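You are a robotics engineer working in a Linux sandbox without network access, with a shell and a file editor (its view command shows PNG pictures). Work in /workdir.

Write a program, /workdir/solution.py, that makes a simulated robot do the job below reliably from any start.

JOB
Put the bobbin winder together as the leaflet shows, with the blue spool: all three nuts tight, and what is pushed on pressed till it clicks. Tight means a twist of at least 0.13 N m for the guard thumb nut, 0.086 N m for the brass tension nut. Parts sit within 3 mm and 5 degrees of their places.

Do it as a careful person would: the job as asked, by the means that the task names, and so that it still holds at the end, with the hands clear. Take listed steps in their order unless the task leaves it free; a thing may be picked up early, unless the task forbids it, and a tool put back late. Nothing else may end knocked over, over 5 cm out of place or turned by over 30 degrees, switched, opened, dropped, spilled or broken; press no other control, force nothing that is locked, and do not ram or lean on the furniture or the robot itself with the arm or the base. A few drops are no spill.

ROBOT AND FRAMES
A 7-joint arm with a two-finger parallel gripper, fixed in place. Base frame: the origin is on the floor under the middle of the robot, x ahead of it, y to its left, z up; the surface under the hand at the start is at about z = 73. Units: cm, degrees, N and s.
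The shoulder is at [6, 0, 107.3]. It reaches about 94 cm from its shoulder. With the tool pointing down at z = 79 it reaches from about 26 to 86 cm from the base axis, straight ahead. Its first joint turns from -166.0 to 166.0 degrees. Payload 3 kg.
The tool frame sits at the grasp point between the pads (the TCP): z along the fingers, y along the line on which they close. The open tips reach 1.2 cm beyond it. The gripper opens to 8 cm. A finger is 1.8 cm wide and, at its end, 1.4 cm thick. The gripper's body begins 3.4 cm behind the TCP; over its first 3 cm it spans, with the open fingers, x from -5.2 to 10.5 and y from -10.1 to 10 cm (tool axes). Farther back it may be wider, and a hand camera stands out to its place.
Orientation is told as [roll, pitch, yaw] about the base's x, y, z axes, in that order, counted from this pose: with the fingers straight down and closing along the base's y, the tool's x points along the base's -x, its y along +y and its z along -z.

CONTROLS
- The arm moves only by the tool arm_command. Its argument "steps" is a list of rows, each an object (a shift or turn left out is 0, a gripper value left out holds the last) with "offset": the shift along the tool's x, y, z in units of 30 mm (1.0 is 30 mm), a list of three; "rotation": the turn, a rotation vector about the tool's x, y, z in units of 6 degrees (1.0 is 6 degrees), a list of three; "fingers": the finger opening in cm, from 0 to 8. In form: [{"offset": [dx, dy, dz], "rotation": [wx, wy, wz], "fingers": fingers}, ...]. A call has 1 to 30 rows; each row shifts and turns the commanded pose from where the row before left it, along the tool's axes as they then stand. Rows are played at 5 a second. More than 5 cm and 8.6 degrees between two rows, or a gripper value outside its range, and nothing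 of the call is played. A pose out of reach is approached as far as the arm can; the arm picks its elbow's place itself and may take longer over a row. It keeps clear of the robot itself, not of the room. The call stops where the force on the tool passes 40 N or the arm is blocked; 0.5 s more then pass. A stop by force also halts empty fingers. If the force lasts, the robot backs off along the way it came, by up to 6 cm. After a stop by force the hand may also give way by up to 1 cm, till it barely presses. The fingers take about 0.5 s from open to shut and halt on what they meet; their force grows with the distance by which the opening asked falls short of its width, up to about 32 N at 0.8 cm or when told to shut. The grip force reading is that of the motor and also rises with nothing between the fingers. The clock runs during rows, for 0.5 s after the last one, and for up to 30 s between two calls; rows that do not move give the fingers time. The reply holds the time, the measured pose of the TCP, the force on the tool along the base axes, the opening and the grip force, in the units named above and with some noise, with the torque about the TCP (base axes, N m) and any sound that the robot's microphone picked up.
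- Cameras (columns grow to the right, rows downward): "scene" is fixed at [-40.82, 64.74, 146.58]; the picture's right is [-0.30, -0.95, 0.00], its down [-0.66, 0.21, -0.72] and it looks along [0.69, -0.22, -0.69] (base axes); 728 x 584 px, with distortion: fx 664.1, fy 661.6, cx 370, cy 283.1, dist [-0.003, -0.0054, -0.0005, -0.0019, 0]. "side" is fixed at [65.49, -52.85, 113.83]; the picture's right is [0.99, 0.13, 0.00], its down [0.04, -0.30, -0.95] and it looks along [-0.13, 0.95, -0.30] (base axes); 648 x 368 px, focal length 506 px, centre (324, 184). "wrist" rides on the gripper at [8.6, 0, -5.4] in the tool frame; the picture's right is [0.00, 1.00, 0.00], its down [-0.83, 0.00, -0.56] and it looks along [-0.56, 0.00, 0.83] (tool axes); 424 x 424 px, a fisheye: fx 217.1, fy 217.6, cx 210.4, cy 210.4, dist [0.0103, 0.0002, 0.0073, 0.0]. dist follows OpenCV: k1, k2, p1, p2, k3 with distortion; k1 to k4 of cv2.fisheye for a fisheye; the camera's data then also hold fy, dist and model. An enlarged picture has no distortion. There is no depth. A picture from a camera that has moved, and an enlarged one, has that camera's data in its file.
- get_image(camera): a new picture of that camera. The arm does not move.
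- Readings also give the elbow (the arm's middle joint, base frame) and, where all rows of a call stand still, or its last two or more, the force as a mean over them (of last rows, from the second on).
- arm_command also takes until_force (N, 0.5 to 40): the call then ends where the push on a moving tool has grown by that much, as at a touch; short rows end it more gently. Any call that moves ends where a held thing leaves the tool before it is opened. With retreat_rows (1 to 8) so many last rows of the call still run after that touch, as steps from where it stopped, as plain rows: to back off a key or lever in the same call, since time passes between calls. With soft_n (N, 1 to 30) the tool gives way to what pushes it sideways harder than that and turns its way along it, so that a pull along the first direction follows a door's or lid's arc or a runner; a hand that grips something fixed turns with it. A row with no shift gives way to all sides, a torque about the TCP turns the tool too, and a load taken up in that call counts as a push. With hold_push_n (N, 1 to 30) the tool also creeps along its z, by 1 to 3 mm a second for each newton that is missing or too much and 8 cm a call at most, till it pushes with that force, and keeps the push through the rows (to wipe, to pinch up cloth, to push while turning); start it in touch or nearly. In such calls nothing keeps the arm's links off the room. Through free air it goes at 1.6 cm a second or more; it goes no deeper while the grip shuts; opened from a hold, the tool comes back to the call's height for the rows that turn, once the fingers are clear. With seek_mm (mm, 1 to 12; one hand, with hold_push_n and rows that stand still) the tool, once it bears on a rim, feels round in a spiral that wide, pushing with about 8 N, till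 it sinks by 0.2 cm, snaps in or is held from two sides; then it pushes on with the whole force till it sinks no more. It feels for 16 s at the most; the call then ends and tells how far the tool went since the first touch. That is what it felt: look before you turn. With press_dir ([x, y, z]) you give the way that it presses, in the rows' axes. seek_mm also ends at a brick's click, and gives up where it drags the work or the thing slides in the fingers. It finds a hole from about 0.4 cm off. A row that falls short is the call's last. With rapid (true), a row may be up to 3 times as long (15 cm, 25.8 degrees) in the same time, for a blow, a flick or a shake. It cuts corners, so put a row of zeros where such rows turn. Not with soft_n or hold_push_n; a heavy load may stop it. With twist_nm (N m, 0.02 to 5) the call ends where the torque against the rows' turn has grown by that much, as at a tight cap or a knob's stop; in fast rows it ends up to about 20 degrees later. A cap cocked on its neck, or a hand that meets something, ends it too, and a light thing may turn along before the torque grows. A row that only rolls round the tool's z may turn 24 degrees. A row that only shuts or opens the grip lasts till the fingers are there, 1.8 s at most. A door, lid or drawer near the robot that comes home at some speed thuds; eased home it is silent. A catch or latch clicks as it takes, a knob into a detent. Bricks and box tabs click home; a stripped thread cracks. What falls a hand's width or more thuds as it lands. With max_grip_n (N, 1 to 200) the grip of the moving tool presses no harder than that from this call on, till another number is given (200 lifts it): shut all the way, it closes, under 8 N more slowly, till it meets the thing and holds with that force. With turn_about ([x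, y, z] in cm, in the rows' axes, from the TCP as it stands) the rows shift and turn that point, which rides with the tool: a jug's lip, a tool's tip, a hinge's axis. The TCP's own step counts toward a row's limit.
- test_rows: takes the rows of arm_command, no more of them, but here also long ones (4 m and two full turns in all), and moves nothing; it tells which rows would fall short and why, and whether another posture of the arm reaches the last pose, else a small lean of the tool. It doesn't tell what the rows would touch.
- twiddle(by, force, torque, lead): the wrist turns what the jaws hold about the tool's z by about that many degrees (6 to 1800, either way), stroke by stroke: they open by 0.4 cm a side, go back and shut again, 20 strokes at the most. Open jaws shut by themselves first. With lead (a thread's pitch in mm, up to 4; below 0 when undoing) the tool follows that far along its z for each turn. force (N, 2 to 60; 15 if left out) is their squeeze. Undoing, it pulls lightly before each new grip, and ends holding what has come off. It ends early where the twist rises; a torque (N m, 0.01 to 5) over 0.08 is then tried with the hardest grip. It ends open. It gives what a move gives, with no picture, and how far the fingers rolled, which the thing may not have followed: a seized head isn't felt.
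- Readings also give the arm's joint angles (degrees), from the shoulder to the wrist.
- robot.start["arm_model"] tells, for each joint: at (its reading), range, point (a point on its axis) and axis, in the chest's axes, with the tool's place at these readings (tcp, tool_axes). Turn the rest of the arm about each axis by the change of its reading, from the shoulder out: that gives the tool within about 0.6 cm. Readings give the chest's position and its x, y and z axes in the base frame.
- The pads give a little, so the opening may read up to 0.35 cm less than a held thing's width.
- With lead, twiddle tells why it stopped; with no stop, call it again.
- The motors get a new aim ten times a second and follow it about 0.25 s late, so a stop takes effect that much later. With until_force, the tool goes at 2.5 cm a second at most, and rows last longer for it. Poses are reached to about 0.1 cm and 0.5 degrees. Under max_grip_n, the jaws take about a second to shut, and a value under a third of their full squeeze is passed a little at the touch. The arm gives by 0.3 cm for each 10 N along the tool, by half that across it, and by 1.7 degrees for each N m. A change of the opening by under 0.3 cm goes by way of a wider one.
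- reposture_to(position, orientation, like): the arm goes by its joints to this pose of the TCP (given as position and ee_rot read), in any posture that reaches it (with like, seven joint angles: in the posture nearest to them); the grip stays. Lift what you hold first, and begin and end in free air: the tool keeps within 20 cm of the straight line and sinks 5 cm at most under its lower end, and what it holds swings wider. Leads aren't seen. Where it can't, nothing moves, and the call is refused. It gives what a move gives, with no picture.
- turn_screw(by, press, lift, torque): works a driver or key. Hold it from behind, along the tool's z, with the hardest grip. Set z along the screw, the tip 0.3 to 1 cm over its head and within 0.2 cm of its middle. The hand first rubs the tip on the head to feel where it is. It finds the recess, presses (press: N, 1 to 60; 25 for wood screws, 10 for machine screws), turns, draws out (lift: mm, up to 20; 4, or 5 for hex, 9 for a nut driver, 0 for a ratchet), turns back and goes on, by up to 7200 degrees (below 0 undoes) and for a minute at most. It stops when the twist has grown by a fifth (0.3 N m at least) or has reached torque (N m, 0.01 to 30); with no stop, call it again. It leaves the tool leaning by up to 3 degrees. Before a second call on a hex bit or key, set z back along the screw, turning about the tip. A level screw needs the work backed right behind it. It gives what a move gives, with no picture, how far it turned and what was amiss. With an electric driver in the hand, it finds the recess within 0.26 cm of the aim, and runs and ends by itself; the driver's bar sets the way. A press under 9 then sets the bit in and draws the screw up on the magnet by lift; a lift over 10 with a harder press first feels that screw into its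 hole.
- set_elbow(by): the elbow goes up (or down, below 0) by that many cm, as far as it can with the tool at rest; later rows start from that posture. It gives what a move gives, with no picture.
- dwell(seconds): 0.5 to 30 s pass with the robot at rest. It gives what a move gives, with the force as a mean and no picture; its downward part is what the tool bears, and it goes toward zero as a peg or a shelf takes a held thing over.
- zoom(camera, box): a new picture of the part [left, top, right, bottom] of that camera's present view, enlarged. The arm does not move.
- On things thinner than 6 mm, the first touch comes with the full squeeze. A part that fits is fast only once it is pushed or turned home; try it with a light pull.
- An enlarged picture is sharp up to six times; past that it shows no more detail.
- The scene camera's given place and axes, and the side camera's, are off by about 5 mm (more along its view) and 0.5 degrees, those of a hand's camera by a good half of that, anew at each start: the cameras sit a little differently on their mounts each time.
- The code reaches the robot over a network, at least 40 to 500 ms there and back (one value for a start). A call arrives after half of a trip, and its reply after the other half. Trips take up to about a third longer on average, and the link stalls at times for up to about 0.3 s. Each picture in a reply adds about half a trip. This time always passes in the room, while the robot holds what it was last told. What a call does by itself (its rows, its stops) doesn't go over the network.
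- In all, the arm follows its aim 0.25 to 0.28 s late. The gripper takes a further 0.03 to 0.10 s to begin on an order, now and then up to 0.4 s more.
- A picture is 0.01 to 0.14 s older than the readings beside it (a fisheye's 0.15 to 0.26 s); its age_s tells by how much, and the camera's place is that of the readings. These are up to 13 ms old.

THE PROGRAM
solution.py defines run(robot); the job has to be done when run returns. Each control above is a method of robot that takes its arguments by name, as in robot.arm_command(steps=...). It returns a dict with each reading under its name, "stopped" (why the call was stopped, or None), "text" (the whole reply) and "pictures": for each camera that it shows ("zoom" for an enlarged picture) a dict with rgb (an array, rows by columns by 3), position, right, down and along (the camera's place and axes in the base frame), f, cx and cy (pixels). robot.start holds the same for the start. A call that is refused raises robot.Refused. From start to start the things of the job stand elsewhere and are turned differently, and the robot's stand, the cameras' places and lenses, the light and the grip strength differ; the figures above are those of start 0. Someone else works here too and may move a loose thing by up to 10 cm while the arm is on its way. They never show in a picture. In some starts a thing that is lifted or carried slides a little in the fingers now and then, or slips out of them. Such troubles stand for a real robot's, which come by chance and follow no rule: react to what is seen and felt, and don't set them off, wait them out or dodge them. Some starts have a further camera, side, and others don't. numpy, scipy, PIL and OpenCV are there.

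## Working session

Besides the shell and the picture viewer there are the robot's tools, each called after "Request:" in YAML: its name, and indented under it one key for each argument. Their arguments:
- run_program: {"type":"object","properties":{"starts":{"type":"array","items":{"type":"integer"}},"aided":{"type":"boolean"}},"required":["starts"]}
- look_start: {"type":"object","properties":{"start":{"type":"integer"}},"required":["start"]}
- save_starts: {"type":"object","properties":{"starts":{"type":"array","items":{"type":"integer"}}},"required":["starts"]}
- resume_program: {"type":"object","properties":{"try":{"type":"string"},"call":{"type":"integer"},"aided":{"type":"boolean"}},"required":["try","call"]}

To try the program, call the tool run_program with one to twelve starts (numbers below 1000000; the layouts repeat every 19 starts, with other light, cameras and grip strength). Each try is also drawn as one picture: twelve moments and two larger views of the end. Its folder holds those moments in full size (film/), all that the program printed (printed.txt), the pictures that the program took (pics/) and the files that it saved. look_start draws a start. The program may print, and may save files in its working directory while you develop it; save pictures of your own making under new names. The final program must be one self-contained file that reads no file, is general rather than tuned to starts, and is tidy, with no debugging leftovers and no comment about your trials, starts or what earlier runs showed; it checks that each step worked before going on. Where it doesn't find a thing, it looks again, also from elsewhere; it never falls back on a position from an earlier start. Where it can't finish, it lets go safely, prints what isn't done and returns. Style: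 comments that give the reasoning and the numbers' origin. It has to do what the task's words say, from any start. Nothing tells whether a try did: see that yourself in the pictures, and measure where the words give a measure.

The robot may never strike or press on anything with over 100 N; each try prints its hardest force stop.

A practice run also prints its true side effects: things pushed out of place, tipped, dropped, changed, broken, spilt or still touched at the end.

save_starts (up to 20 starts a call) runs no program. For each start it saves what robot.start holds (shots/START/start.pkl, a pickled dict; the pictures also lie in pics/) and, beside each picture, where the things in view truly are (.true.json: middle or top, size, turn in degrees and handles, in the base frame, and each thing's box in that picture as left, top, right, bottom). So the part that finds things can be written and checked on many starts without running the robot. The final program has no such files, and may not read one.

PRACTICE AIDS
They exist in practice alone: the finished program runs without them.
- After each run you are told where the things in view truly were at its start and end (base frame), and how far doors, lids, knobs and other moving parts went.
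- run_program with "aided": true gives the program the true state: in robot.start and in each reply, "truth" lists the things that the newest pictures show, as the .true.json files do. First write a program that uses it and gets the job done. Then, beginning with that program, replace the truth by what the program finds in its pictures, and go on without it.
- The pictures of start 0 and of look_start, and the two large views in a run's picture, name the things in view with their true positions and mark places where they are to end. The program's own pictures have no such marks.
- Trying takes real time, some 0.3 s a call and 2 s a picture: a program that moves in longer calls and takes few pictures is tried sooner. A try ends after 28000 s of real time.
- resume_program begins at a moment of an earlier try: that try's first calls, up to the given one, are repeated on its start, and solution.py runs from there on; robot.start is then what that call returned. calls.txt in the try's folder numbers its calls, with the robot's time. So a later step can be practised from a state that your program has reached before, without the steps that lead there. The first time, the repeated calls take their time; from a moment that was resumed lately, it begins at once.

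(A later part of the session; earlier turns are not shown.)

```bash
cd /workdir && cat src/c_vision.py
```

```text
# ----------------------------------------------------------------------------------------------
# Fitting shapes to the edges in the wrist camera's pictures.
# ----------------------------------------------------------------------------------------------

class Lens:
    """The wrist camera on its mount. `error` is how it truly sits, relative to its given place."""

    def __init__(self, picture, tool):
        self.data = {key: picture[key] for key in ('f', 'fy', 'cx', 'cy', 'dist')}
        self.side = picture['rgb'].shape[0]
        self.given = tool.inverse() * camera_pose(picture)
        self.error = Pose()
        self.wood = np.zeros(2, np.float32)     # the table's tint under this camera's colour cast

    @property
    def mount(self):
        return self.given * self.error

    def box(self, point, half):
        """The zoom box that shows `half` cm round a point given in the camera's frame."""
        rim = (point[:2] + half * np.array([(-1, 0), (0, -1), (1, 0), (0, 1)])) / max(point[2], 1.0)
        c = self.data
        matrix = np.array([[c['f'], 0, c['cx']], [0, c['fy'], c['cy']], [0, 0, 1]])
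        uv = cv2.fisheye.distortPoints(rim[None], matrix, np.asarray(c['dist'], float))[0]
        low = np.clip(np.round([uv[0, 0], uv[1, 1]]), 0, self.side - 24)
        high = np.clip(np.round([uv[2, 0], uv[3, 1]]), low + 24, self.side)
        return [int(v) for v in (*low, *high)]


def camera_pose(picture):
    axes = np.stack([picture['right'], picture['down'], picture['along']], 1)
    u, _, v = np.linalg.svd(axes)
    return Pose(picture['position'], u @ v)


class View:
    """An enlarged wrist picture, which has no distortion, and where it was taken from."""

    def __init__(self, picture, lens, gap):
        self.rgb, self.lens, self.gap = picture['rgb'], lens, gap
        self.f, self.centre = picture['f'], np.array([picture['cx'], picture['cy']])
        self.given = camera_pose(picture)
        self.tool = self.given * lens.given.inverse()
        self.blockers = []          # (shape, pose) of what is known to stand in the way
        self._placed = None, None

    @property
    def camera(self):
        if self._placed[0] is not self.lens.error:
            self._placed = self.lens.error, self.given * self.lens.error
        return self._placed[1]

    def smooth(self):
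        return cv2.GaussianBlur(self.rgb.astype(np.float32), (0, 0), 0.7)

    def tint(self):
        return tints(self.smooth) - self.lens.wood

    def shade(self):
        """The log of each pixel's brightness over that of the wood round it."""
        level = np.log(self.smooth.mean(2) + DARK)
        wood = (off_wood(self.tint) < 0.08).astype(np.float32)
        size = (int(self.scale(self.on_plane(np.array(level.shape) / 2, TABLE)) * 2.5) * 2 + 1,) * 2
        usual = (level * wood).sum() / max(wood.sum(), 1.0)
        return level - (cv2.blur(level * wood, size) + 0.01 * usual) / (cv2.blur(wood, size) + 0.01)

    def foreign(self):
        """From 0 to 1, how plainly each pixel shows something other than wood. Polished steel mirrors
        the wood's tint, but is much darker or brighter than a shadow or the grain makes it."""
        return np.clip(np.maximum((off_wood(self.tint) - 0.07) / 0.1, (np.abs(self.shade) - 0.22) / 0.2), 0, 1)

    def project(self, points):
        q = self.camera.local(points)
        return self.centre + self.f * q[..., :2] / np.maximum(q[..., 2:], 0.1)

    def rays(self, uv):
        q = (np.asarray(uv, float) - self.centre) / self.f
        return np.concatenate([q, np.ones_like(q[..., :1])], -1) @ self.camera.R.T

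    def on_plane(self, uv, z):
        rays, eye = self.rays(uv), self.camera.p
        return eye + rays * (z - eye[2]) / np.minimum(rays[..., 2:], -1e-3)

    def scale(self, point):
        """Pixels to the cm at a point."""
        return self.f / max(self.camera.local(point)[2], 0.1)

    def inside(self, uv, margin=2):
        return ((uv >= margin) & (uv <= np.array(self.rgb.shape[1::-1]) - 1 - margin)).all(-1)

    def blocked(self, points):
        """Which points the fingers or a known thing hide."""
        eye, hidden = self.camera.p, np.zeros(len(points), bool)
        if not len(points):
            return hidden
        middle = points.mean(0)
        ray, spread = eye - middle, np.linalg.norm(points - middle, axis=1).max()
        for shape, pose in [(finger_shape(self.gap), self.tool), *self.blockers]:
            to = pose(shape.middle) - middle
            if norm(to - ray * min(max(to @ ray / (ray @ ray), 0.0), 1.0)) < spread + shape.size:
                hidden |= shape.hides(pose.local(points), pose.local(eye), -0.03)
        return hidden

    def silhouette(self, shape, pose, corner=(0, 0), size=None, zoom=1.0):
        """The mask of the pixels that a shape covers, in the whole picture or in a scaled window of it."""
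        mask = np.zeros(size or self.rgb.shape[:2], np.uint8)
        uv = np.clip((self.project(pose(shape.corners)) - corner + 0.5) * zoom - 0.5, -2000, 2000)
        for hull in np.split(np.int32(uv * 16), shape.splits):
            cv2.fillConvexPoly(mask, cv2.convexHull(hull), 1, shift=4)
        return mask

    def colours(self, uv):
        uv = np.asarray(uv, np.float32).reshape(len(uv), -1, 2)
        return cv2.remap(self.smooth, uv, None, cv2.INTER_LINEAR, borderMode=cv2.BORDER_REPLICATE)

    def outline(self, shape, pose):
        """The shape's visible edge points: in space, in the picture, and their normals there."""
        points, tangents = shape.edges(pose.local(self.camera.p))
        points, tangents = pose(points), tangents @ pose.R.T
        uv = self.project(points)
        along = self.project(points + 0.01 * tangents) - uv
        length = np.linalg.norm(along, axis=1)
        # A line that points at the camera has no direction in the picture.
        keep = self.inside(uv) & (length > 0.002 * self.scale(pose.p))
        keep[keep] = ~self.blocked(points[keep])
        normals = along[keep][:, ::-1] * (1, -1) / length[keep, None]
        return points[keep], uv[keep], normals

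    def edge_offsets(self, uv, normals, reach):
        """For each point, the offset along its normal to the likeliest edge, and that edge's
        strength from 0 to 1."""
        steps = np.arange(-int(np.ceil(reach)) - 2, int(np.ceil(reach)) + 3)
        line = uv[:, None] + steps[:, None] * normals[:, None]
        aside = 1.5 * normals[:, None, ::-1] * (1, -1)
        profile = (self.colours(line - aside) + self.colours(line) + self.colours(line + aside)) / 3
        slope = (profile[:, 2:] - profile[:, :-2]) / 2 / (profile.mean(1, keepdims=True) + DARK)
        contrast = np.linalg.norm(slope @ CONTRAST.T, axis=2)
        before, here, after = contrast[:, :-2], contrast[:, 1:-1], contrast[:, 2:]
        strength = here ** 2 / (here ** 2 + FAINT ** 2) * ((here >= before) & (here > after))
        liking = np.sqrt(here) * strength * np.exp(-0.5 * (steps[2:-2] / reach) ** 2 * 2)
        rows, best = np.arange(len(uv)), liking.argmax(1)
        a, b, c = before[rows, best], here[rows, best], after[rows, best]
        return steps[2:-2][best] + np.clip((a - c) / (2 * (a - 2 * b + c) - 1e-9), -0.5, 0.5), strength[rows, best]


DARK = 10.0         # grey levels added before dividing by brightness, so that grain in the dark isn't an edge
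FAINT = 0.015       # the relative change per pixel of an edge that counts half; wood grain stays below it
# Brightness and two colour differences; colour counts double because shadows hardly change it.
CONTRAST = np.array([[0.33, 0.34, 0.33], [1.4, -1.4, 0.0], [0.0, -1.2, 1.2]], np.float32)


def tints(rgb):
    """Log ratios of red to blue (warmth) and of both to green (purple); shadows leave them alone."""
    r, g, b = np.moveaxis(np.log(rgb + DARK / 2), -1, 0)
    return np.stack([r - b, r + b - 2 * g], -1)


BOARD_TINT = np.array([0.2, -0.07], np.float32)     # the boards' darkest grain, counted from the table's tint


def off_wood(tint):
    """How far tints are from the range between the table's and the boards'."""
    along = np.clip(tint @ BOARD_TINT / (BOARD_TINT @ BOARD_TINT), 0, 1)
    return np.linalg.norm(tint - along[..., None] * BOARD_TINT, axis=-1)


def edge_equations(view, shape, pose, reach):
    """One equation for each edge point: gradient . shift of the point = offset, with a weight."""
    points, uv, normals = view.outline(shape, pose)
    if not len(points):
        return np.zeros((0, 3)), np.zeros((0, 3)), np.zeros(0), np.zeros(0)
    offsets, strength = view.edge_offsets(uv, normals, reach)
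    camera = view.camera
    q = camera.local(points)
    gradient = np.column_stack([normals, -(normals * q[:, :2]).sum(1) / q[:, 2]]) * view.f / q[:, 2:]
    return points, gradient @ camera.R.T, offsets, strength


def robust_step(jacobian, offsets, strength, scale, stiffness, pull):
    """Least squares that shrugs off stray edges; `stiffness` ties the step to `pull`."""
    step = np.zeros(jacobian.shape[1])
    for tolerance in (2 * scale, scale, scale):
        weight = strength / (1 + ((offsets - jacobian @ step) / tolerance) ** 2) ** 2
        weighted = jacobian.T * weight / max(scale, 1.0) ** 2
        step = np.linalg.solve(weighted @ jacobian + np.diag(stiffness), weighted @ offsets + stiffness * pull)
    return step


FREE = (1.0, 1.0, 1.0, 20.0, 20.0, 20.0)        # how far a fit may go: shifts and turns, in base axes
UPRIGHT = (1.0, 1.0, 1.0, 1e-3, 1e-3, 20.0)
RESTING = (1.0, 1.0, 1e-4, 1e-3, 1e-3, 20.0)


def fit(views, shape, pose, freedom=FREE, reach=0.2):
    """The pose near the given one at which the shape's edges lie on the pictures' edges."""
    start, stiffness = pose, 1 / np.square(freedom)
    pixels = reach * max(view.scale(pose.p) for view in views)
    for width in [*np.geomspace(max(pixels, 2.5), 2.5, 5), 2.0]:
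        parts = [edge_equations(view, shape, pose, width) for view in views]
        points, gradient, offsets, strength = (np.concatenate(part) for part in zip(*parts))
        middle = pose(shape.middle)
        jacobian = np.hstack([gradient, np.radians(cross(points - middle, gradient))])
        pull = np.concatenate([start(shape.middle) - middle, turn_vector(start.R @ pose.R.T)])
        step = robust_step(jacobian, offsets, strength, width / 3, stiffness, pull)
        pose = pose.turned(step[3:], middle).shifted(step[:3])
    return pose


def agreement(views, shape, pose):
    """The share of the shape's edges that the pictures bear out, and how many were in sight."""
    parts = [edge_equations(view, shape, pose, 2.0)[2:] for view in views]
    offsets, strength = (np.concatenate(part) for part in zip(*parts))
    return float((strength * np.exp(-0.5 * (offsets / 1.2) ** 2)).sum() / max(len(offsets), 1)), len(offsets)


def calibrate(views, shape, pose, reaches):
    """Fits an upright shape and the camera's error on its mount together. The views have to differ
    in the hand's turn and lean, since only that tells the one from the other."""
    lens = views[0].lens
    stiffness = 1 / np.square([2, 2, 2, 1e-3, 1e-3, 20, 0.3, 0.3, 0.3, 0.4, 0.4, 0.4])
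    for reach in reaches:
        rows = []
        for view in views:
            width = max(reach * view.scale(pose.p), 2.0)
            points, gradient, offsets, strength = edge_equations(view, shape, pose, width)
            camera = view.camera
            jacobian = np.hstack([gradient, np.radians(cross(points - pose.p, gradient)), -gradient @ camera.R,
                                  -np.radians(cross(points - camera.p, gradient)) @ camera.R])
            rows.append((jacobian * 2 / width, offsets * 2 / width, strength))
        pull = np.concatenate([np.zeros(6), -lens.error.p, -turn_vector(lens.error.R)])
        step = robust_step(*(np.concatenate(part) for part in zip(*rows)), 0.7, stiffness, pull)
        pose = pose.turned(step[3:6]).shifted(step[:3])
        lens.error = lens.error * Pose(step[6:9], turn(step[9:]))
    return pose


def finger_shape(gap, known={}):
    """The two fingers at an opening, in the tool's frame."""
    gap = round(gap, 2)
    if gap not in known:
        # The task's 1.8 cm by 1.4 cm at the end; the thicker part behind it as the side camera shows it.
        steps = [(0.0, 1.45, -0.95, 0.95, 0.9), (1.1, 2.1, -1.7, -0.95, 0.95), (1.3, 2.65, -3.8, -1.7, 1.05)]
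        known[gap] = Shape(boxes=[(0, side * (gap + a + b) / 2, z0, z1, half, (b - a) / 2)
                                  for a, b, z0, z1, half in steps for side in (-1, 1)], spacing=1.0)
    return known[gap]
```

```bash
cd /workdir && cat src/d_things.py src/e_arm.py
```

```text
# ----------------------------------------------------------------------------------------------
# The things. Their sizes were measured by fitting these shapes to enlarged wrist pictures.
# ----------------------------------------------------------------------------------------------

TABLE = 73.0                        # the table's height as the task gives it
BODY_SIZE, BODY_HEIGHT = (12.5, 7.0), 4.2

# Places on the body, from the middle of its top; x runs to the right as the leaflet's view from above has it.
SPOOL_BOSS, POST_BOSS, TENSION_STUD = (-8.5, 3.0), (0.5, -4.5), (-6.0, -4.2)
PULLEY_PIN, WHEEL_PIN, KNOB_PIN = (2.5, 3.0), (6.07, 3.0), (7.5, -4.2)
GUARD_STUDS = (0.0, 3.0), (10.2, 3.0)


def stud(top):
    return (top - 0.1, 0.3), (top, 0.3, 0.2)


def pin(top):
    return (top - 0.25, 0.3), (top, 0.3, 0.12)


def eye(z, r):
    points, tangents = circle(0, 0, 0, r, 0.12)
    return points[:, [0, 2, 1]] + Z * z, tangents[:, [0, 2, 1]]


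FITTINGS = dict(
    pieces=(lathe((1.3, 0.9), at=SPOOL_BOSS) + lathe((1.3, 0.9), at=POST_BOSS)
            + lathe(*stud(3.0), at=GUARD_STUDS[0]) + lathe(*stud(3.0), at=GUARD_STUDS[1])
            + lathe((0.2, 0.465), *pin(1.33), at=PULLEY_PIN) + lathe((0.2, 0.57), *pin(1.77), at=WHEEL_PIN)
            + lathe((0.2, 0.59), *pin(1.33), at=KNOB_PIN) + lathe((0.78, 0.9), *stud(4.0), at=TENSION_STUD)),
    holes=[(*SPOOL_BOSS, 1.3, 0.445, 1), (*POST_BOSS, 1.3, 0.445, 1)])
BODY = Shape(**FITTINGS, boxes=[(0, 0, -BODY_HEIGHT, 0, *BODY_SIZE)])
# The case's edges are rounded, so exact fits go by the fittings alone.
BODY_TOP = Shape(**FITTINGS, spacing=0.12)

PULLEY = Shape(lathe((1.2, 1.0)), holes=bore(0.33, 0, 1.2))
WHEEL = Shape(lathe((1.0, 2.45), (2.6, 0.7), *pin(3.9)), holes=[(0, 0, 1.0, 2.1, 1)])
GUARD = Shape(boxes=[(0, 0, 0, 1.9, 6.3, 2.9)],
              holes=[(-5.1, 0, 1.9, 0.365, 1), (5.1, 0, 1.9, 0.365, 1), (0.97, 0, 1.9, 0.83, 1)])
THUMB_NUT = Shape(lathe((0.3, 0.7), (1.3, 1.1)), holes=bore(0.335, 0, 1.3))
POST = Shape(lathe((0.25, 0.12, 0.3), (1.25, 0.3), (3.5, 0.6)), wires=[eye(4.15, 0.57), eye(4.15, 0.41)])
KNOB = Shape(lathe((1.75, 1.38, 1.3)))
BOBBIN = Shape(lathe((0.1, 1.25), (1.0, 0.46), (1.1, 1.25)), holes=bore(0.32, 0, 1.1))
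DISC = Shape(lathe((0.28, 1.3), start=0.12), holes=bore(0.36, 0, 0.4))
SPRING = Shape(lathe((1.4, 0.74)), holes=bore(0.35, 0, 1.4))
BRASS_NUT = Shape(lathe((0.3, 0.7), (1.3, 1.3)), holes=bore(0.335, 0, 1.3))
SPOOL_PIN = Shape(lathe((0.25, 0.12, 0.3), (1.2, 0.3), (2.2, 0.89), *pin(9.2)))
FELT = Shape(lathe((0.4, 2.0)), holes=bore(0.38, 0, 0.4))
SPOOL = Shape(lathe((0.17, 1.7), (5.03, 1.62), (5.2, 1.7)), holes=bore(0.36, 0, 5.2))
CAP = Shape(lathe((0.3, 1.6), (1.6, 0.8)), holes=bore(0.33, 0, 1.6))
SPIGOTS = POST, SPOOL_PIN            # these stand in a hole; all other parts go over a pin or stud

TABLE_SIZE = (61.0, 25.0)           # half the table's length, and half the depth of its near part
LEAFLET = Shape(boxes=[(0, 0.1, 0, 30.2, 21.0, 0.1)], spacing=0.2)
LEAFLET_LEAN = Pose((0, 0, 0), turn(-30 * X))

# The two boards, from the middle of their tops: the left has shouldered pegs and a socket, the right a socket.
BOARD_SIZE, BOARD_HEIGHT = (13.5, 14.5), 0.8
BOARD = Shape(boxes=[(0, 0, -BOARD_HEIGHT, 0, *BOARD_SIZE)], spacing=0.2)
PEGS, PEG_SHOULDER = [(10.0, -10.5), (4.0, -10.5), (0.0, -1.0)], 0.8
SOCKETS, SOCKET_FLOOR = [(9.0, -1.0), (8.5, 9.0)], 0.2
SOCKET = Shape(lathe((1.4, 1.19)), holes=[(0, 0, 1.4, 0.355, 1)])
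BOARDS = [Shape(lathe((1.4, 1.19), at=SOCKETS[0]) + lathe((0.5, 0.26), at=(-2.5, -10.5))
                + [piece for peg in PEGS for piece in lathe((PEG_SHOULDER, 0.7), (1.3, 0.26), at=peg)], BOARD.boxes),
          Shape(lathe((1.4, 1.19), at=SOCKETS[1]), BOARD.boxes)]


TIP, PAD = 1.2, 2.1                 # how far the fingers reach beyond the TCP, and the length of their pads


class Kind:
    """A kind of part. The pads hold it between the heights `band`, where it is `width` across, with the
    fingertips down to the height `tips`. `symmetry` counts the turns about its axis at which it looks
    the same (0 for a round part), and `shades` bounds its brightness beside the wood's."""

    def __init__(self, name, shape, colour, band, width, tips, symmetry=0, reversible=False, shades=(-9, 9)):
        self.name, self.shape, self.colour, self.shades = name, shape, colour, shades
        self.band, self.width, self.tips = band, width, tips
        self.symmetry, self.reversible = symmetry, reversible
        self.pivot = (max(band[0], tips) + min(band[1], tips + PAD)) / 2      # the middle of what the pads cover


# The fingertips end about 0.25 cm short of what lies under them, where a part is taken and where it goes.
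KINDS = {kind.name: kind for kind in (
    Kind('drive wheel', WHEEL, 'grey', (1.0, 2.6), 1.4, 1.25),
    Kind('motor pulley', PULLEY, 'brass', (0.0, 1.2), 2.0, 0.25, reversible=True),
    Kind('wheel guard', GUARD, 'teal', (0.0, 1.9), 5.8, 0.3, symmetry=1),
    Kind('thumb nut', THUMB_NUT, 'grey', (0.3, 1.3), 2.25, 0.3, shades=(-9, -0.25)),
    Kind('guide post', POST, 'grey', (1.25, 3.5), 1.2, 1.55, symmetry=2),
    Kind('speed knob', KNOB, 'red', (0.0, 1.75), 2.76, 0.3),
    Kind('bobbin', BOBBIN, 'grey', (0.0, 1.1), 2.5, 0.15, reversible=True),
    Kind('tension disc', DISC, 'grey', (0.0, 0.4), 2.6, -0.3, reversible=True),
    Kind('spring', SPRING, 'grey', (0.0, 1.4), 1.5, 0.25, reversible=True),
    Kind('brass nut', BRASS_NUT, 'brass', (0.3, 1.3), 2.65, 0.3),
    Kind('spool pin', SPOOL_PIN, 'grey', (2.2, 8.9), 0.6, 4.9),
    Kind('felt pad', FELT, 'red', (0.0, 0.4), 4.0, -0.3, reversible=True),
    Kind('blue spool', SPOOL, 'blue', (0.2, 5.0), 3.3, 2.4, reversible=True),
    Kind('spool cap', CAP, 'grey', (0.3, 1.6), 1.6, 0.5, shades=(0.1, 9)),
    Kind('green spool', SPOOL, 'green', (0.2, 5.0), 3.3, 2.4, reversible=True))}


class Step:
    """A part's place on the body. It meets its pin, stud or hole at height `entry` and ends at `z`."""

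    def __init__(self, name, at, z, entry, clicks=False, torque=0.0, on=None):
        self.kind, self.seat, self.depth = KINDS[name], Pose((*at, z)), entry - z
        self.clicks, self.torque, self.on = clicks, torque, on


# The leaflet's steps in order. The heights are the sums of the sizes above.
STEPS = [
    Step('drive wheel', WHEEL_PIN, 0.2, 1.77),
    Step('motor pulley', PULLEY_PIN, 0.2, 1.33, clicks=True),
    Step('wheel guard', (5.1, 3.0), 0.0, 4.1),
    Step('thumb nut', GUARD_STUDS[0], 1.9, 3.0, torque=0.13),
    Step('thumb nut', GUARD_STUDS[1], 1.9, 3.0, torque=0.13),
    Step('guide post', POST_BOSS, 0.05, 1.3, clicks=True),
    Step('speed knob', KNOB_PIN, 0.2, 1.33, clicks=True),
    Step('bobbin', WHEEL_PIN, 2.8, 4.1, clicks=True, on='drive wheel'),
    Step('tension disc', TENSION_STUD, 0.78, 4.0),
    Step('tension disc', TENSION_STUD, 1.18, 4.0),
    Step('spring', TENSION_STUD, 1.58, 4.0),
    Step('brass nut', TENSION_STUD, 2.98, 4.0, torque=0.086),
    Step('spool pin', SPOOL_BOSS, 0.1, 1.3, clicks=True),
    Step('felt pad', SPOOL_BOSS, 2.3, 9.3, on='spool pin'),
    Step('blue spool', SPOOL_BOSS, 2.7, 9.3, on='spool pin'),
    Step('spool cap', SPOOL_BOSS, 7.9, 9.3, clicks=True, on='spool pin'),
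]


class Thing:
    def __init__(self, kind, pose=None):
        self.kind, self.shape, self.pose = kind, kind.shape, pose
        self.lost = pose is None        # then `pose`, if any, is where it was last seen

    @property
    def middle(self):
        return self.pose(self.shape.middle)


# ----------------------------------------------------------------------------------------------
# Moving the arm.
# ----------------------------------------------------------------------------------------------

ROW_SHIFT, ROW_TURN = 4.5, 8.0      # a little under the 5 cm and 8.6 degrees that a row may have
ROWS_A_CALL = 30
# Joint 7 ends at -209 and 119 degrees and reads about azimuth - yaw, so the hand's yaw counted
# from the arm's direction (its twist) can run from -119 to 209. Near the ends the arm swings its elbow aside.
TWIST_RANGE = (-105.0, 195.0)


class Stuck(Exception):
    """An attempt didn't work; the message says why."""


def hand_pose(p, yaw, lean=0.0):
    """The tool pointing down at a yaw; `lean` swings the fingers away from the camera's side."""
    return Pose(p, turn(Z * yaw) @ TOOL_DOWN @ turn(-Y * lean))


def posture(tool):
    """The arm's stretch from shoulder to wrist and the hand's twist at a pose, with the elbow up.
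    The lengths are those in robot.start['arm_model']: upper arm 32.7, forearm 39.3 with its axis 12 degrees off,
    then 8.8 out to joint 7's axis and 20.7 along it to the TCP."""
    hub = tool.p - 20.7 * tool.axis - SHOULDER
    forearm, side = unit(hub), unit(cross(Z, hub))
    for _ in range(3):
        out = unit(forearm - (forearm @ tool.axis) * tool.axis)
        wrist = hub - 8.8 * out
        stretch = norm(wrist)
        droop = np.degrees(np.arccos(np.clip((stretch ** 2 + 39.3 ** 2 - 32.7 ** 2) / (2 * stretch * 39.3), -1, 1)))
        forearm = turn((droop + 12.1) * side) @ wrist / stretch
    return stretch, wrap(bearing(-out @ tool.R), np.mean(TWIST_RANGE))


def twist_and_tilt(tool):
    """A tool's orientation as its turn about itself and the rotation vector of its tilt, both from the arm's direction."""
    R = turn(-Z * azimuth(tool.p)) @ tool.R
    tilt = swing(-Z, R[:, 2])
    return wrap(bearing(-(tilt.T @ R)[:, 0]), posture(tool)[1]), turn_vector(tilt)


def within_reach(tool, spare=0.0):
    """A quick guess at whether the arm reaches a pose with some cm to spare; test_rows has the last word."""
    return 27.0 < posture(tool)[0] < 32.7 + 39.3 - spare


def easy_twist(tool):
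    return TWIST_RANGE[0] <= posture(tool)[1] <= TWIST_RANGE[1]


def between(a, b, share):
    return Pose(a.p + share * (b.p - a.p), turn(share * turn_vector(b.R @ a.R.T)) @ a.R)


def straight(a, b, step=ROW_SHIFT):
    """Poses along the straight way from a to b, without a."""
    count = int(max(norm(b.p - a.p) / step, norm(turn_vector(b.R @ a.R.T)) / ROW_TURN)) + 1
    return [between(a, b, s) for s in np.arange(1, count + 1) / count]


def arc(a, b):
    """Poses from a to b round the robot, turning the hand the way that joint 7 allows."""
    ends = [np.array([azimuth(t.p), radius(t.p), t.p[2], twist, *tilt])
            for t in (a, b) for twist, tilt in [twist_and_tilt(t)]]
    ends[1][0] = wrap(ends[1][0], ends[0][0])

    def at(s):
        direction, r, z, twist, *tilt = ends[0] + s * (ends[1] - ends[0])
        return Pose(flat(SHOULDER) + r * heading(direction) + z * Z,
                    turn(Z * direction) @ turn(tilt) @ turn(Z * twist) @ TOOL_DOWN)

    probes = [at(s) for s in np.linspace(0, 1, 13)]
    longest = max(max(norm(v.p - u.p) / ROW_SHIFT, norm(turn_vector(v.R @ u.R.T)) / ROW_TURN)
                  for u, v in zip(probes, probes[1:]))
    count = int(12 * longest) + 1
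    return [at(s) for s in np.arange(1, count + 1) / count]


def rows_along(start, poses):
    return [{'offset': (before.local(after.p) / 3).round(6).tolist(),
             'rotation': (turn_vector(before.R.T @ after.R) / 6).round(6).tolist()}
            for before, after in zip([start, *poses], poses)]


def tool_pose(reading):
    return Pose(reading['position'],
                Rotation.from_euler('xyz', reading['ee_rot'], degrees=True).as_matrix() @ TOOL_DOWN)


class Arm:
    """The robot's controls in terms of poses, with the newest readings."""

    def __init__(self, robot):
        self.robot, self.reading = robot, robot.start
        self.aim = self.tool            # the pose from which the next row counts, as far as it can be told
        self.lens = Lens(robot.start['pictures']['wrist'], self.tool)
        self.clicked = False

    @property
    def tool(self):
        return tool_pose(self.reading)

    @property
    def gap(self):
        return self.reading['finger_gap']

    def command(self, rows, **options):
        """Plays rows. Returns why they were stopped, or None."""
        self.reading = self.robot.arm_command(steps=rows, **options)
        self.clicked |= any('heard' in line and ('snap' in line or 'click' in line)
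                            for line in self.reading['text'].splitlines())
        self.aim = self.tool
        return self.reading['stopped']

    def follow(self, poses, fingers=None, rest=0, **options):
        """Moves through the poses and stands still for `rest` rows. Returns why it stopped, or None."""
        poses = [*poses, *[poses[-1] if poses else self.aim] * rest]
        for first in range(0, len(poses), ROWS_A_CALL):
            part = poses[first:first + ROWS_A_CALL]
            rows = rows_along(self.aim, part)
            if fingers is not None:
                rows[0]['fingers'] = float(np.clip(fingers, 0, 8))
            if self.command(rows, **options):
                break
            # The arm scatters by about 0.5 mm round its aim at each move, so only half of a small miss is real.
            if norm(self.tool.p - part[-1].p) < 0.25 and not {'soft_n', 'hold_push_n'} & set(options):
                self.aim = between(part[-1], self.tool, 0.5)
        return self.reading['stopped']

    def line(self, goal, step=ROW_SHIFT, **options):
        return self.follow(straight(self.aim, goal, step), **options)

    def roll(self, by, **options):
        """Rolls the tool about itself, clockwise as seen from behind, in rows of up to 24 degrees."""
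        count = int(abs(by) / 23.9) + 1
        return self.command([{'rotation': [0.0, 0.0, float(by) / count / 6]}] * count, **options)

    def raise_elbow(self):
        """An elbow that has swung aside stays there, and the forearm then comes near the leaflet."""
        hub = self.tool((0, 0, -20.7)) - SHOULDER
        if abs((np.array(self.reading['elbow']) - SHOULDER) @ unit(cross(Z, hub))) > 9.0:
            with contextlib.suppress(self.robot.Refused):
                self.reading = self.robot.set_elbow(by=20)
                self.aim = self.tool

    def reaches(self, poses):
        """Whether the robot itself finds a way through the poses; a few long rows stand for them."""
        few = poses[::-1][::len(poses) // ROWS_A_CALL + 1][::-1]
        return 'every row is in reach' in self.robot.test_rows(steps=rows_along(self.aim, few))['text']

    def look(self, point, half):
        """An enlarged wrist picture that shows `half` cm round a point."""
        box = self.lens.box((self.tool * self.lens.mount).local(point), half)
        return View(self.robot.zoom(camera='wrist', box=box)['pictures']['zoom'], self.lens, self.gap)

    def viewpoint(self, point, yaw, lean, distance, off_axis=0.0):
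        """The tool's pose at which the camera sees a point `off_axis` degrees above its picture's middle."""
        camera = hand_pose((0, 0, 0), yaw, lean) * self.lens.mount
        return hand_pose(point - camera(distance * turn(X * off_axis) @ Z), yaw, lean)
```

```bash
cd /workdir && cat src/f_room.py src/g_search.py src/j_scout.py
```

```text
# ----------------------------------------------------------------------------------------------
# What stands where, and whether the hand has room.
# ----------------------------------------------------------------------------------------------

def box_skin(xs, ys, zs, spacing):
    """Points on the faces of a box."""
    ticks = [np.linspace(a, b, int(np.ceil(abs(b - a) / spacing)) + 1) for a, b in (xs, ys, zs)]
    grid = np.stack(np.meshgrid(*ticks, indexing='ij'), -1)
    skin = np.ones(grid.shape[:3], bool)
    skin[1:-1, 1:-1, 1:-1] = False
    return grid[skin]


def hand_skin():
    """Points on the hand behind the fingers, in the tool's frame, as the side camera shows it."""
    palm = box_skin((-1, 1), (-10.2, 10.2), (-10.8, -3.5), 0.7)
    palm[:, 0] *= np.interp(palm[:, 2], (-10.8, -3.5), (2.7, 1.9))
    corners = np.array([(9.6, -5.0), (10.9, -7.0), (8.8, -8.5), (7.5, -6.6), (9.6, -5.0), (8.8, -8.5), (2.7, -9.2)])
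    camera = [(x, y, z) for a, b in zip(corners, corners[1:]) for x, z in np.linspace(a, b, 6) for y in (-1.4, 0, 1.4)]
    wrist = [circle(0, 0, z, 5.0, 1.5)[0] for z in np.arange(-11, -26, -2.0)]
    return np.vstack([palm, camera, box_skin((-5.2, -2.9), (-2, 2), (-8.3, -4.5), 0.9),
                      box_skin((-2.5, 2.5), (-8.8, 10.7), (-14.5, -10.8), 1.9), *wrist])


HAND = hand_skin()


@functools.cache
def finger_skin(gap):
    """Points on the fingers at an opening; what touches reaches the task's 1.2 cm beyond the TCP."""
    return np.vstack([box_skin((-min(a, 0.9), min(a, 0.9)), (y - b, y + b), (z0, TIP if z1 > 0 else z1), 0.45)
                      for _, y, z0, z1, a, b in finger_shape(gap).boxes])


class Room:
    """What is known of the table and all that stands on it."""

    def __init__(self):
        self.level = TABLE
        self.table = self.leaflet = self.body = None
        self.boards = []
        self.loose = [Thing(step.kind) for step in STEPS] + [Thing(KINDS['green spool'])]
        self.mounted = []               # things whose poses count from the body's

    def solids(self, skip=()):
        """The shapes and poses of all that is known, but for the things (or the shape BODY) in `skip`."""
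        solids = [(LEAFLET, self.leaflet), (BODY, self.body), *zip(BOARDS, self.boards)]
        return ([(shape, pose) for shape, pose in solids if pose is not None and shape not in skip]
                + [(thing.shape, self.body * thing.pose) for thing in self.mounted if thing not in skip]
                + [(thing.shape, thing.pose) for thing in self.loose if not thing.lost and thing not in skip])

    def base(self, step):
        """The mounted part on which a step's part goes, if any."""
        return next((thing for thing in self.mounted if thing.kind.name == step.on), None)

    def winder(self):
        """The body's fittings and the parts on them as one shape."""
        pieces, boxes, holes = list(BODY_TOP.pieces), [], list(BODY_TOP.holes)
        for thing in self.mounted:
            x, y, z = thing.pose.p
            pieces += list(thing.shape.pieces + (x, y, z, z, 0, 0))
            boxes += list(thing.shape.boxes + (x, y, z, z, 0, 0))
        return Shape(pieces, boxes, holes)

    @property
    def ceiling(self):
        """The height of the highest thing on the body."""
        return self.level + BODY_HEIGHT + max([BODY.top] + [thing.pose.p[2] + thing.shape.top for thing in self.mounted])

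    def ground(self, points):
        """The height of the table or board under points."""
        on_board = np.any([within(board, BOARD_SIZE, points) for board in self.boards], 0)
        return self.level + BOARD_HEIGHT * on_board

    def perches(self, kind=None):
        """The places on the boards that take a kind of part, or any: pegs for flat rings, sockets for spigots."""
        pegs = [self.boards[0] * Pose((*peg, PEG_SHOULDER)) for peg in PEGS]
        sockets = [board * Pose((*socket, SOCKET_FLOOR)) for board, socket in zip(self.boards, SOCKETS)]
        return pegs * (kind is None or kind.shape in (DISC, FELT)) + sockets * (kind is None or kind.shape in SPIGOTS)

    def vacant(self, points, thing):
        """Whether the ground under points is level, on the table and free of all but one thing."""
        ground = self.ground(np.vstack([points + 0.4 * by for by in (X, -X, Y, -Y)]))
        floor = flat(points) + Z * ground[0]
        return (np.ptp(ground) == 0 and within(self.table, TABLE_SIZE, floor, -2.5).all()
                and self.clearance(floor + 1.0 * Z, [thing], 1.0) > 0.95
                and all(np.linalg.norm(floor - other.middle, axis=1).min() > min(other.shape.size, 3.0) + 1.0
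                        for other in self.loose if other is not thing and not other.lost))

    def clearance(self, points, skip=(), enough=3.0):
        """How near points come to anything, up to `enough`."""
        nearest = min(enough, points[:, 2].min() - self.level)
        low, high = points.min(0), points.max(0)
        for shape, pose in self.solids(skip):
            middle = pose(shape.middle)
            if norm(middle - np.clip(middle, low, high)) > shape.size + nearest:
                continue
            local = pose.local(points)
            near = (local[:, 2] < shape.top + nearest) & (np.hypot(local[:, 0], local[:, 1]) < shape.radius + nearest)
            if near.any():
                nearest = min(nearest, shape.distance(local[near]).min())
            if nearest < 0:
                break
        return nearest


# ----------------------------------------------------------------------------------------------
# Finding the table, the boards, the leaflet and the body.
# ----------------------------------------------------------------------------------------------

CELL = 0.3


def table_tint(views):
    """Wood is warmer than the floor, the leaflet and the body, and the table is the paler two thirds of it."""
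    tint = np.vstack([tints(view.smooth[::6, ::6]).reshape(-1, 2) for view in views])
    split = tint[:, 0].mean()
    for _ in range(10):
        split = (np.median(tint[tint[:, 0] > split, 0]) + np.median(tint[tint[:, 0] <= split, 0])) / 2
    wood = tint[tint[:, 0] > split]
    return np.median(wood[wood[:, 0] < np.percentile(wood[:, 0], 67)], axis=0)


class Plan:
    """The pictures laid out as a map, seen from above."""

    def __init__(self, views, middle, half):
        ticks = np.arange(-half, half + CELL / 2, CELL)
        self.views = views
        self.points = np.stack([*np.meshgrid(middle[0] + ticks, middle[1] + ticks), np.zeros((len(ticks),) * 2)], -1)

    def draw(self, layers, z, unseen):
        """The mean of one layer for each view, on the plane at height z; NaN in a layer counts as not seen."""
        total, count = np.zeros((2, *self.points.shape[:2]), np.float32)
        for view, layer in zip(self.views, layers):
            uv = view.project(self.points + Z * z).astype(np.float32)
            values = cv2.remap(layer, uv, None, cv2.INTER_LINEAR)
            seen = view.inside(uv) & ~np.isnan(values)
            total[seen] += values[seen]
            count += seen
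        return np.where(count > 0, total / np.maximum(count, 1), np.float32(unseen))

    def rectangle(self, image, size, yaws, allowed=True, open_back=False):
        """The place of the rectangle with these half sizes that stands out best from its surroundings.
        Its weakest side counts as much as all of them, so a long edge or a corner won't do."""
        count = len(image)
        a, b = (round(half / CELL) for half in size)
        strip = round(0.9 / CELL)
        best = -np.inf, None
        for yaw in yaws:
            matrix = cv2.getRotationMatrix2D(((count - 1) / 2,) * 2, float(yaw), 1)
            turned = cv2.warpAffine(image, matrix, (count, count), borderValue=0.5)
            sides = []
            for axis, half, box in ((1, a, (2 * strip + 1, 2 * b + 1)), (0, b, (2 * a + 1, 2 * strip + 1))):
                mean = cv2.blur(turned, box)
                sides += [np.roll(mean, -side * (half - strip), axis) - np.roll(mean, -side * (half + strip), axis)
                          for side in (-1, 1)]
            sides = sides[:3] if open_back else sides
            score = (sum(sides) / len(sides) + np.minimum.reduce(sides)) / 2
            score = cv2.warpAffine(score, matrix, (count, count), flags=cv2.WARP_INVERSE_MAP) * allowed
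            cell = np.unravel_index(score.argmax(), score.shape)
            best = max(best, (score[cell], standing(self.points[cell], yaw)), key=lambda found: found[0])
        return best[1]


def within(pose, size, points, margin=0.0):
    """Which points lie over a rectangle with these half sizes, grown by a margin."""
    return (np.abs(pose.local(points)[..., :2]) < np.add(size, margin)).all(-1)


def coolness(view):
    """1 for the floor, the leaflet and the body, whose warmth is 0.2 or more under the table's; 0 for wood."""
    return np.clip(view.tint[..., 0] / -0.2, 0, 1)


def find_furniture(room, views, facing):
    """Places the table, the boards and the leaflet; says whether the pictures bear them all out."""
    plan = Plan(views, flat(SHOULDER) + 55 * heading(facing), 80)
    cool = plan.draw(map(coolness, views), room.level, 0.5)
    room.table = plan.rectangle(1 - cool, TABLE_SIZE, facing - 90 + np.arange(-45, 45), open_back=True)
    on_table = within(room.table, TABLE_SIZE, plan.points, 10.0)

    foot = plan.rectangle(cool, (21.0, 1.2), room.table.yaw + np.arange(-45, 45, 1.5), on_table, open_back=True)
    room.leaflet = Pose(foot((0, -1.2, room.level)), foot.R) * LEAFLET_LEAN

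    top = room.level + BOARD_HEIGHT
    warm = plan.draw([np.clip(view.tint[..., 0] / 0.12, 0, 1) for view in views], top, 0.5)
    side = room.table.local(plan.points)[..., 0]
    room.boards = [plan.rectangle(warm, BOARD_SIZE, room.table.yaw + np.arange(-30, 30, 1.5), on_table & half)
                   .shifted(Z * top) for half in (side < 0, side > 0)]
    return fit_furniture(room, views, 0.7)


def fit_furniture(room, views, reach):
    room.leaflet = fit(views, LEAFLET, room.leaflet.shifted(Z * (room.level - room.leaflet.p[2])), RESTING, reach)
    room.boards = [fit(views, BOARD, board.shifted(Z * (room.level + BOARD_HEIGHT - board.p[2])), RESTING, reach)
                   for board in room.boards]
    return min(agreement(views, shape, pose)[0]
               for shape, pose in [(LEAFLET, room.leaflet), *((BOARD, board) for board in room.boards)]) > 0.3


def find_body(room, views, middle, half):
    """The body's pose near `middle`, or None. Its fittings tell which end is which."""
    plan = Plan(views, middle, half)
    top = room.level + BODY_HEIGHT
    leaflet = (room.leaflet * LEAFLET_LEAN.inverse()).local(plan.points)
    allowed = within(room.table, TABLE_SIZE, plan.points) & ((leaflet[..., 1] < 0) | (np.abs(leaflet[..., 0]) > 21))
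    case = plan.rectangle(plan.draw(map(coolness, views), top, 0.5), BODY_SIZE, np.arange(0, 180, 2), allowed)
    ends = [fit(views, BODY, case.shifted(Z * top).turned(Z * way), RESTING, 0.6) for way in (0, 180)]
    ends = [fit(views, BODY_TOP, end, RESTING, 0.3) for end in ends]
    marks = [agreement(views, BODY_TOP, end)[0] for end in ends]
    return ends[int(np.argmax(marks))] if max(marks) > 0.35 else None


# ----------------------------------------------------------------------------------------------
# Getting about and looking round.
# ----------------------------------------------------------------------------------------------

CARRY = 8.0         # the fingers and what they hold travel this far over the table, above any loose part
# Rounds over the table: the TCP's radius, height and lean, and the radius and half size of each picture.
# All are higher than the leaflet, which isn't known yet on the first round.
ROUNDS = [(58, 106, -15, [(46, 17), (75, 19)]), (66, 106, -28, [(52, 16), (78, 18)]), (50, 104, -10, [(40, 16), (68, 20)])]


class Scout:
    """Keeps the picture of the room up to date, and takes the hand through it."""

    def __init__(self, robot):
        self.arm, self.room = Arm(robot), Room()
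        self.held = None                # a thing whose pose counts from the tool's
        # The scene camera is aimed at the work, which tells where to start looking.
        scene = camera_pose(robot.start['pictures']['scene'])
        self.facing = azimuth(scene.p + scene.axis * (TABLE - scene.p[2]) / scene.axis[2])
        self.rounds = 0

    def bulk(self):
        """Points on all that moves with the tool, in its frame, with the fingers at any opening."""
        load = [self.held.pose(self.held.shape.corners)] if self.held else []
        return np.vstack([HAND, finger_skin(8.0), finger_skin(2.0), *load])

    def route(self, goal):
        """Straight up, round the robot and straight down, no higher than needed. None if there is no way."""
        start, bulk, room = self.arm.aim, self.bulk(), self.room

        def free(pose):
            points = pose(bulk)
            return points[:, 2].min() > room.level + CARRY and room.clearance(points, enough=2.0) >= 1.5

        def lifted(pose, height, widest):
            inward = max(0.0, radius(pose.p) - widest) * heading(azimuth(pose.p))
            return pose.shifted(Z * max(0.0, height - pose.p[2]) - inward)

        for widest, height in itertools.product((np.inf, 60.0), room.level + np.arange(CARRY + 1.5, 40, 2.5)):
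            up, over = lifted(start, height, widest), lifted(goal, height, widest)
            across = arc(up, over)
            if all(within_reach(pose, -0.2) for pose in across) and all(map(free, [up, *across][::-1])):
                return straight(start, up) + across + straight(over, goal)
        return None

    def go(self, goal, fingers=None, rest=3):
        poses = self.route(goal)
        if poses is None:
            raise Stuck('there is no free way for the hand')
        stopped = self.arm.follow(poses, fingers, rest)
        if stopped or norm(self.arm.tool.p - goal.p) > 1.0:
            raise Stuck(f'the hand did not arrive ({stopped})')

    def look(self, point, half, skip=()):
        view = self.arm.look(point, half)
        view.blockers = self.room.solids(skip)
        if self.held and self.held not in skip:
            view.blockers.append((self.held.shape, self.arm.tool * self.held.pose))
        return view

    def face(self, point, distance, twist=0.0, lean=0.0, off_axis=0.0, skip=()):
        """Takes the camera to where it sees a point, as near to the wished stance as the room allows."""
        changes = sorted(itertools.product((0, 25, -25, 55, -55, 90, -90, 135, 180), (0, 12, -12, 25, -25), (1, 1.3)),
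                         key=lambda c: abs(c[0]) / 25 + abs(c[1]) / 12 + 5 * (c[2] - 1))
        bulk, around = self.bulk(), point + np.array([X, -X, Y, -Y]) * 0.8
        for blind in (False, True):
            for more_twist, more_lean, farther in changes:
                pose = self.arm.viewpoint(point, azimuth(point) + twist + more_twist, lean + more_lean,
                                          distance * farther, off_axis)
                eye = (pose * self.arm.lens.mount).p
                hidden = any(shape.hides(at.local(around), at.local(eye)).any() for shape, at in self.room.solids(skip))
                if (within_reach(pose, 1.5) and easy_twist(pose) and (blind or not hidden) and pose(bulk)[:, 2].min() > self.room.level + 12
                        and self.room.clearance(pose(bulk)) > 2.0 and self.route(pose)):
                    return self.go(pose, None if self.held else 8.0, rest=4)
        raise Stuck('there is no room to look')

    def sweep(self):
        """Overlapping pictures of the whole table, from other places each time."""
        r, z, lean, tiles = ROUNDS[self.rounds % len(ROUNDS)]
        directions = self.facing + np.arange(-64, 65, 16) + (0, 6, -6, 3)[self.rounds % 4]
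        self.rounds += 1
        if abs(wrap(azimuth(self.arm.tool.p) - directions[-1])) < abs(wrap(azimuth(self.arm.tool.p) - directions[0])):
            directions = directions[::-1]
        views = []
        for direction in directions:
            self.go(hand_pose(flat(SHOULDER) + r * heading(direction) + z * Z, direction, lean), 8.0)
            views += [self.look(flat(SHOULDER) + at * heading(direction) + self.room.level * Z, half) for at, half in tiles]
        return views

    def survey(self):
        """Finds the furniture and the body, calibrates the camera on the body, then finds the parts."""
        room = self.room
        for _ in ROUNDS:
            room.leaflet, room.boards = None, []
            views = self.sweep()
            self.arm.lens.wood = table_tint(views)
            if find_furniture(room, views, self.facing):
                room.body = find_body(room, views, room.table.p, 60)
                if room.body is not None:
                    break
        else:
            raise Stuck('the table with the winder is not to be seen')
        self.calibrate()
        fit_furniture(room, views, 0.4)
        self.identify(views, room.table.p, 66)

    def calibrate(self):
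        """Looks at the body from all round. The camera's given place is off by more than a pin's play."""
        room, views = self.room, []
        for twist, lean, distance, off_axis in ((-90, 0, 25, 0), (0, -25, 27, 10), (0, 25, 30, 0), (0, 0, 27, 15),
                                                (90, 0, 25, 0), (180, 0, 25, 0)):
            self.face(room.body.p + Z, distance, twist, lean, off_axis, skip=[BODY])
            views += [self.look(room.body((x, 0, 1)), 6.5, [BODY]) for x in (-5, 5)]
        rough = calibrate(views, BODY, room.body, [0.6, 0.5, 0.5, 0.4, 0.3, 0.3, 0.2])
        room.body = calibrate(views, BODY_TOP, rough, [0.2, 0.1, 0.1, 0.05, 0.05])
        room.level = room.body.p[2] - BODY_HEIGHT
        log('CAL', room.body.p, room.body.yaw, agreement(views, BODY_TOP, room.body), self.arm.lens.error.p, turn_vector(self.arm.lens.error.R))

    def identify(self, views, middle, half):
        """Has a close look at each patch in the views that nothing accounts for, and shares out the
        lost things among them."""
        room = self.room
        evidence = [Evidence(view, room) for view in views]
        kinds = list(dict.fromkeys(thing.kind for thing in room.loose))
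        finds, visited = [], []
        for _ in range(3):      # parts that touch make one patch, so what is left of it gets another look
            patches = [patch for patch in seeds(evidence, room, middle, half)
                       if all(norm(patch[0] - spot) > 1.2 for spot in visited)]
            while patches:
                spot, extent = patches.pop(int(np.argmin([norm(p[0] - self.arm.tool.p) for p in patches])))
                visited.append(spot)
                self.face(spot, 22.0)
                TAG[0] = 'seed'
                close = Evidence(self.look(spot, np.clip(extent + 2.0, 3.5, 9.0)), room)
                for results in finds:
                    kind = max(results, key=lambda kind: results[kind][0])
                    close.cover(kind.shape, results[kind][1])
                results = recognise([close, *evidence], room, kinds, spot)
                log('SEED', spot, round(extent, 1), [(k.name, round(float(m), 2), int(p.tilt)) for k, (m, p) in sorted(results.items(), key=lambda r: -r[1][0])[:3]])
                if results and max(mark for mark, _ in results.values()) > LIKELY:
                    finds.append(results)
                    kind = max(results, key=lambda kind: results[kind][0])
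                    for item in evidence:
                        item.cover(kind.shape, results[kind][1])
        marks = np.array([[results.get(thing.kind, (0.0,))[0] for results in finds] for thing in room.loose])
        for row, column in zip(*linear_sum_assignment(marks.reshape(len(room.loose), -1), maximize=True)):
            thing = room.loose[row]
            if marks[row, column] > LIKELY:
                thing.pose, thing.lost = finds[column][thing.kind][1], False
```

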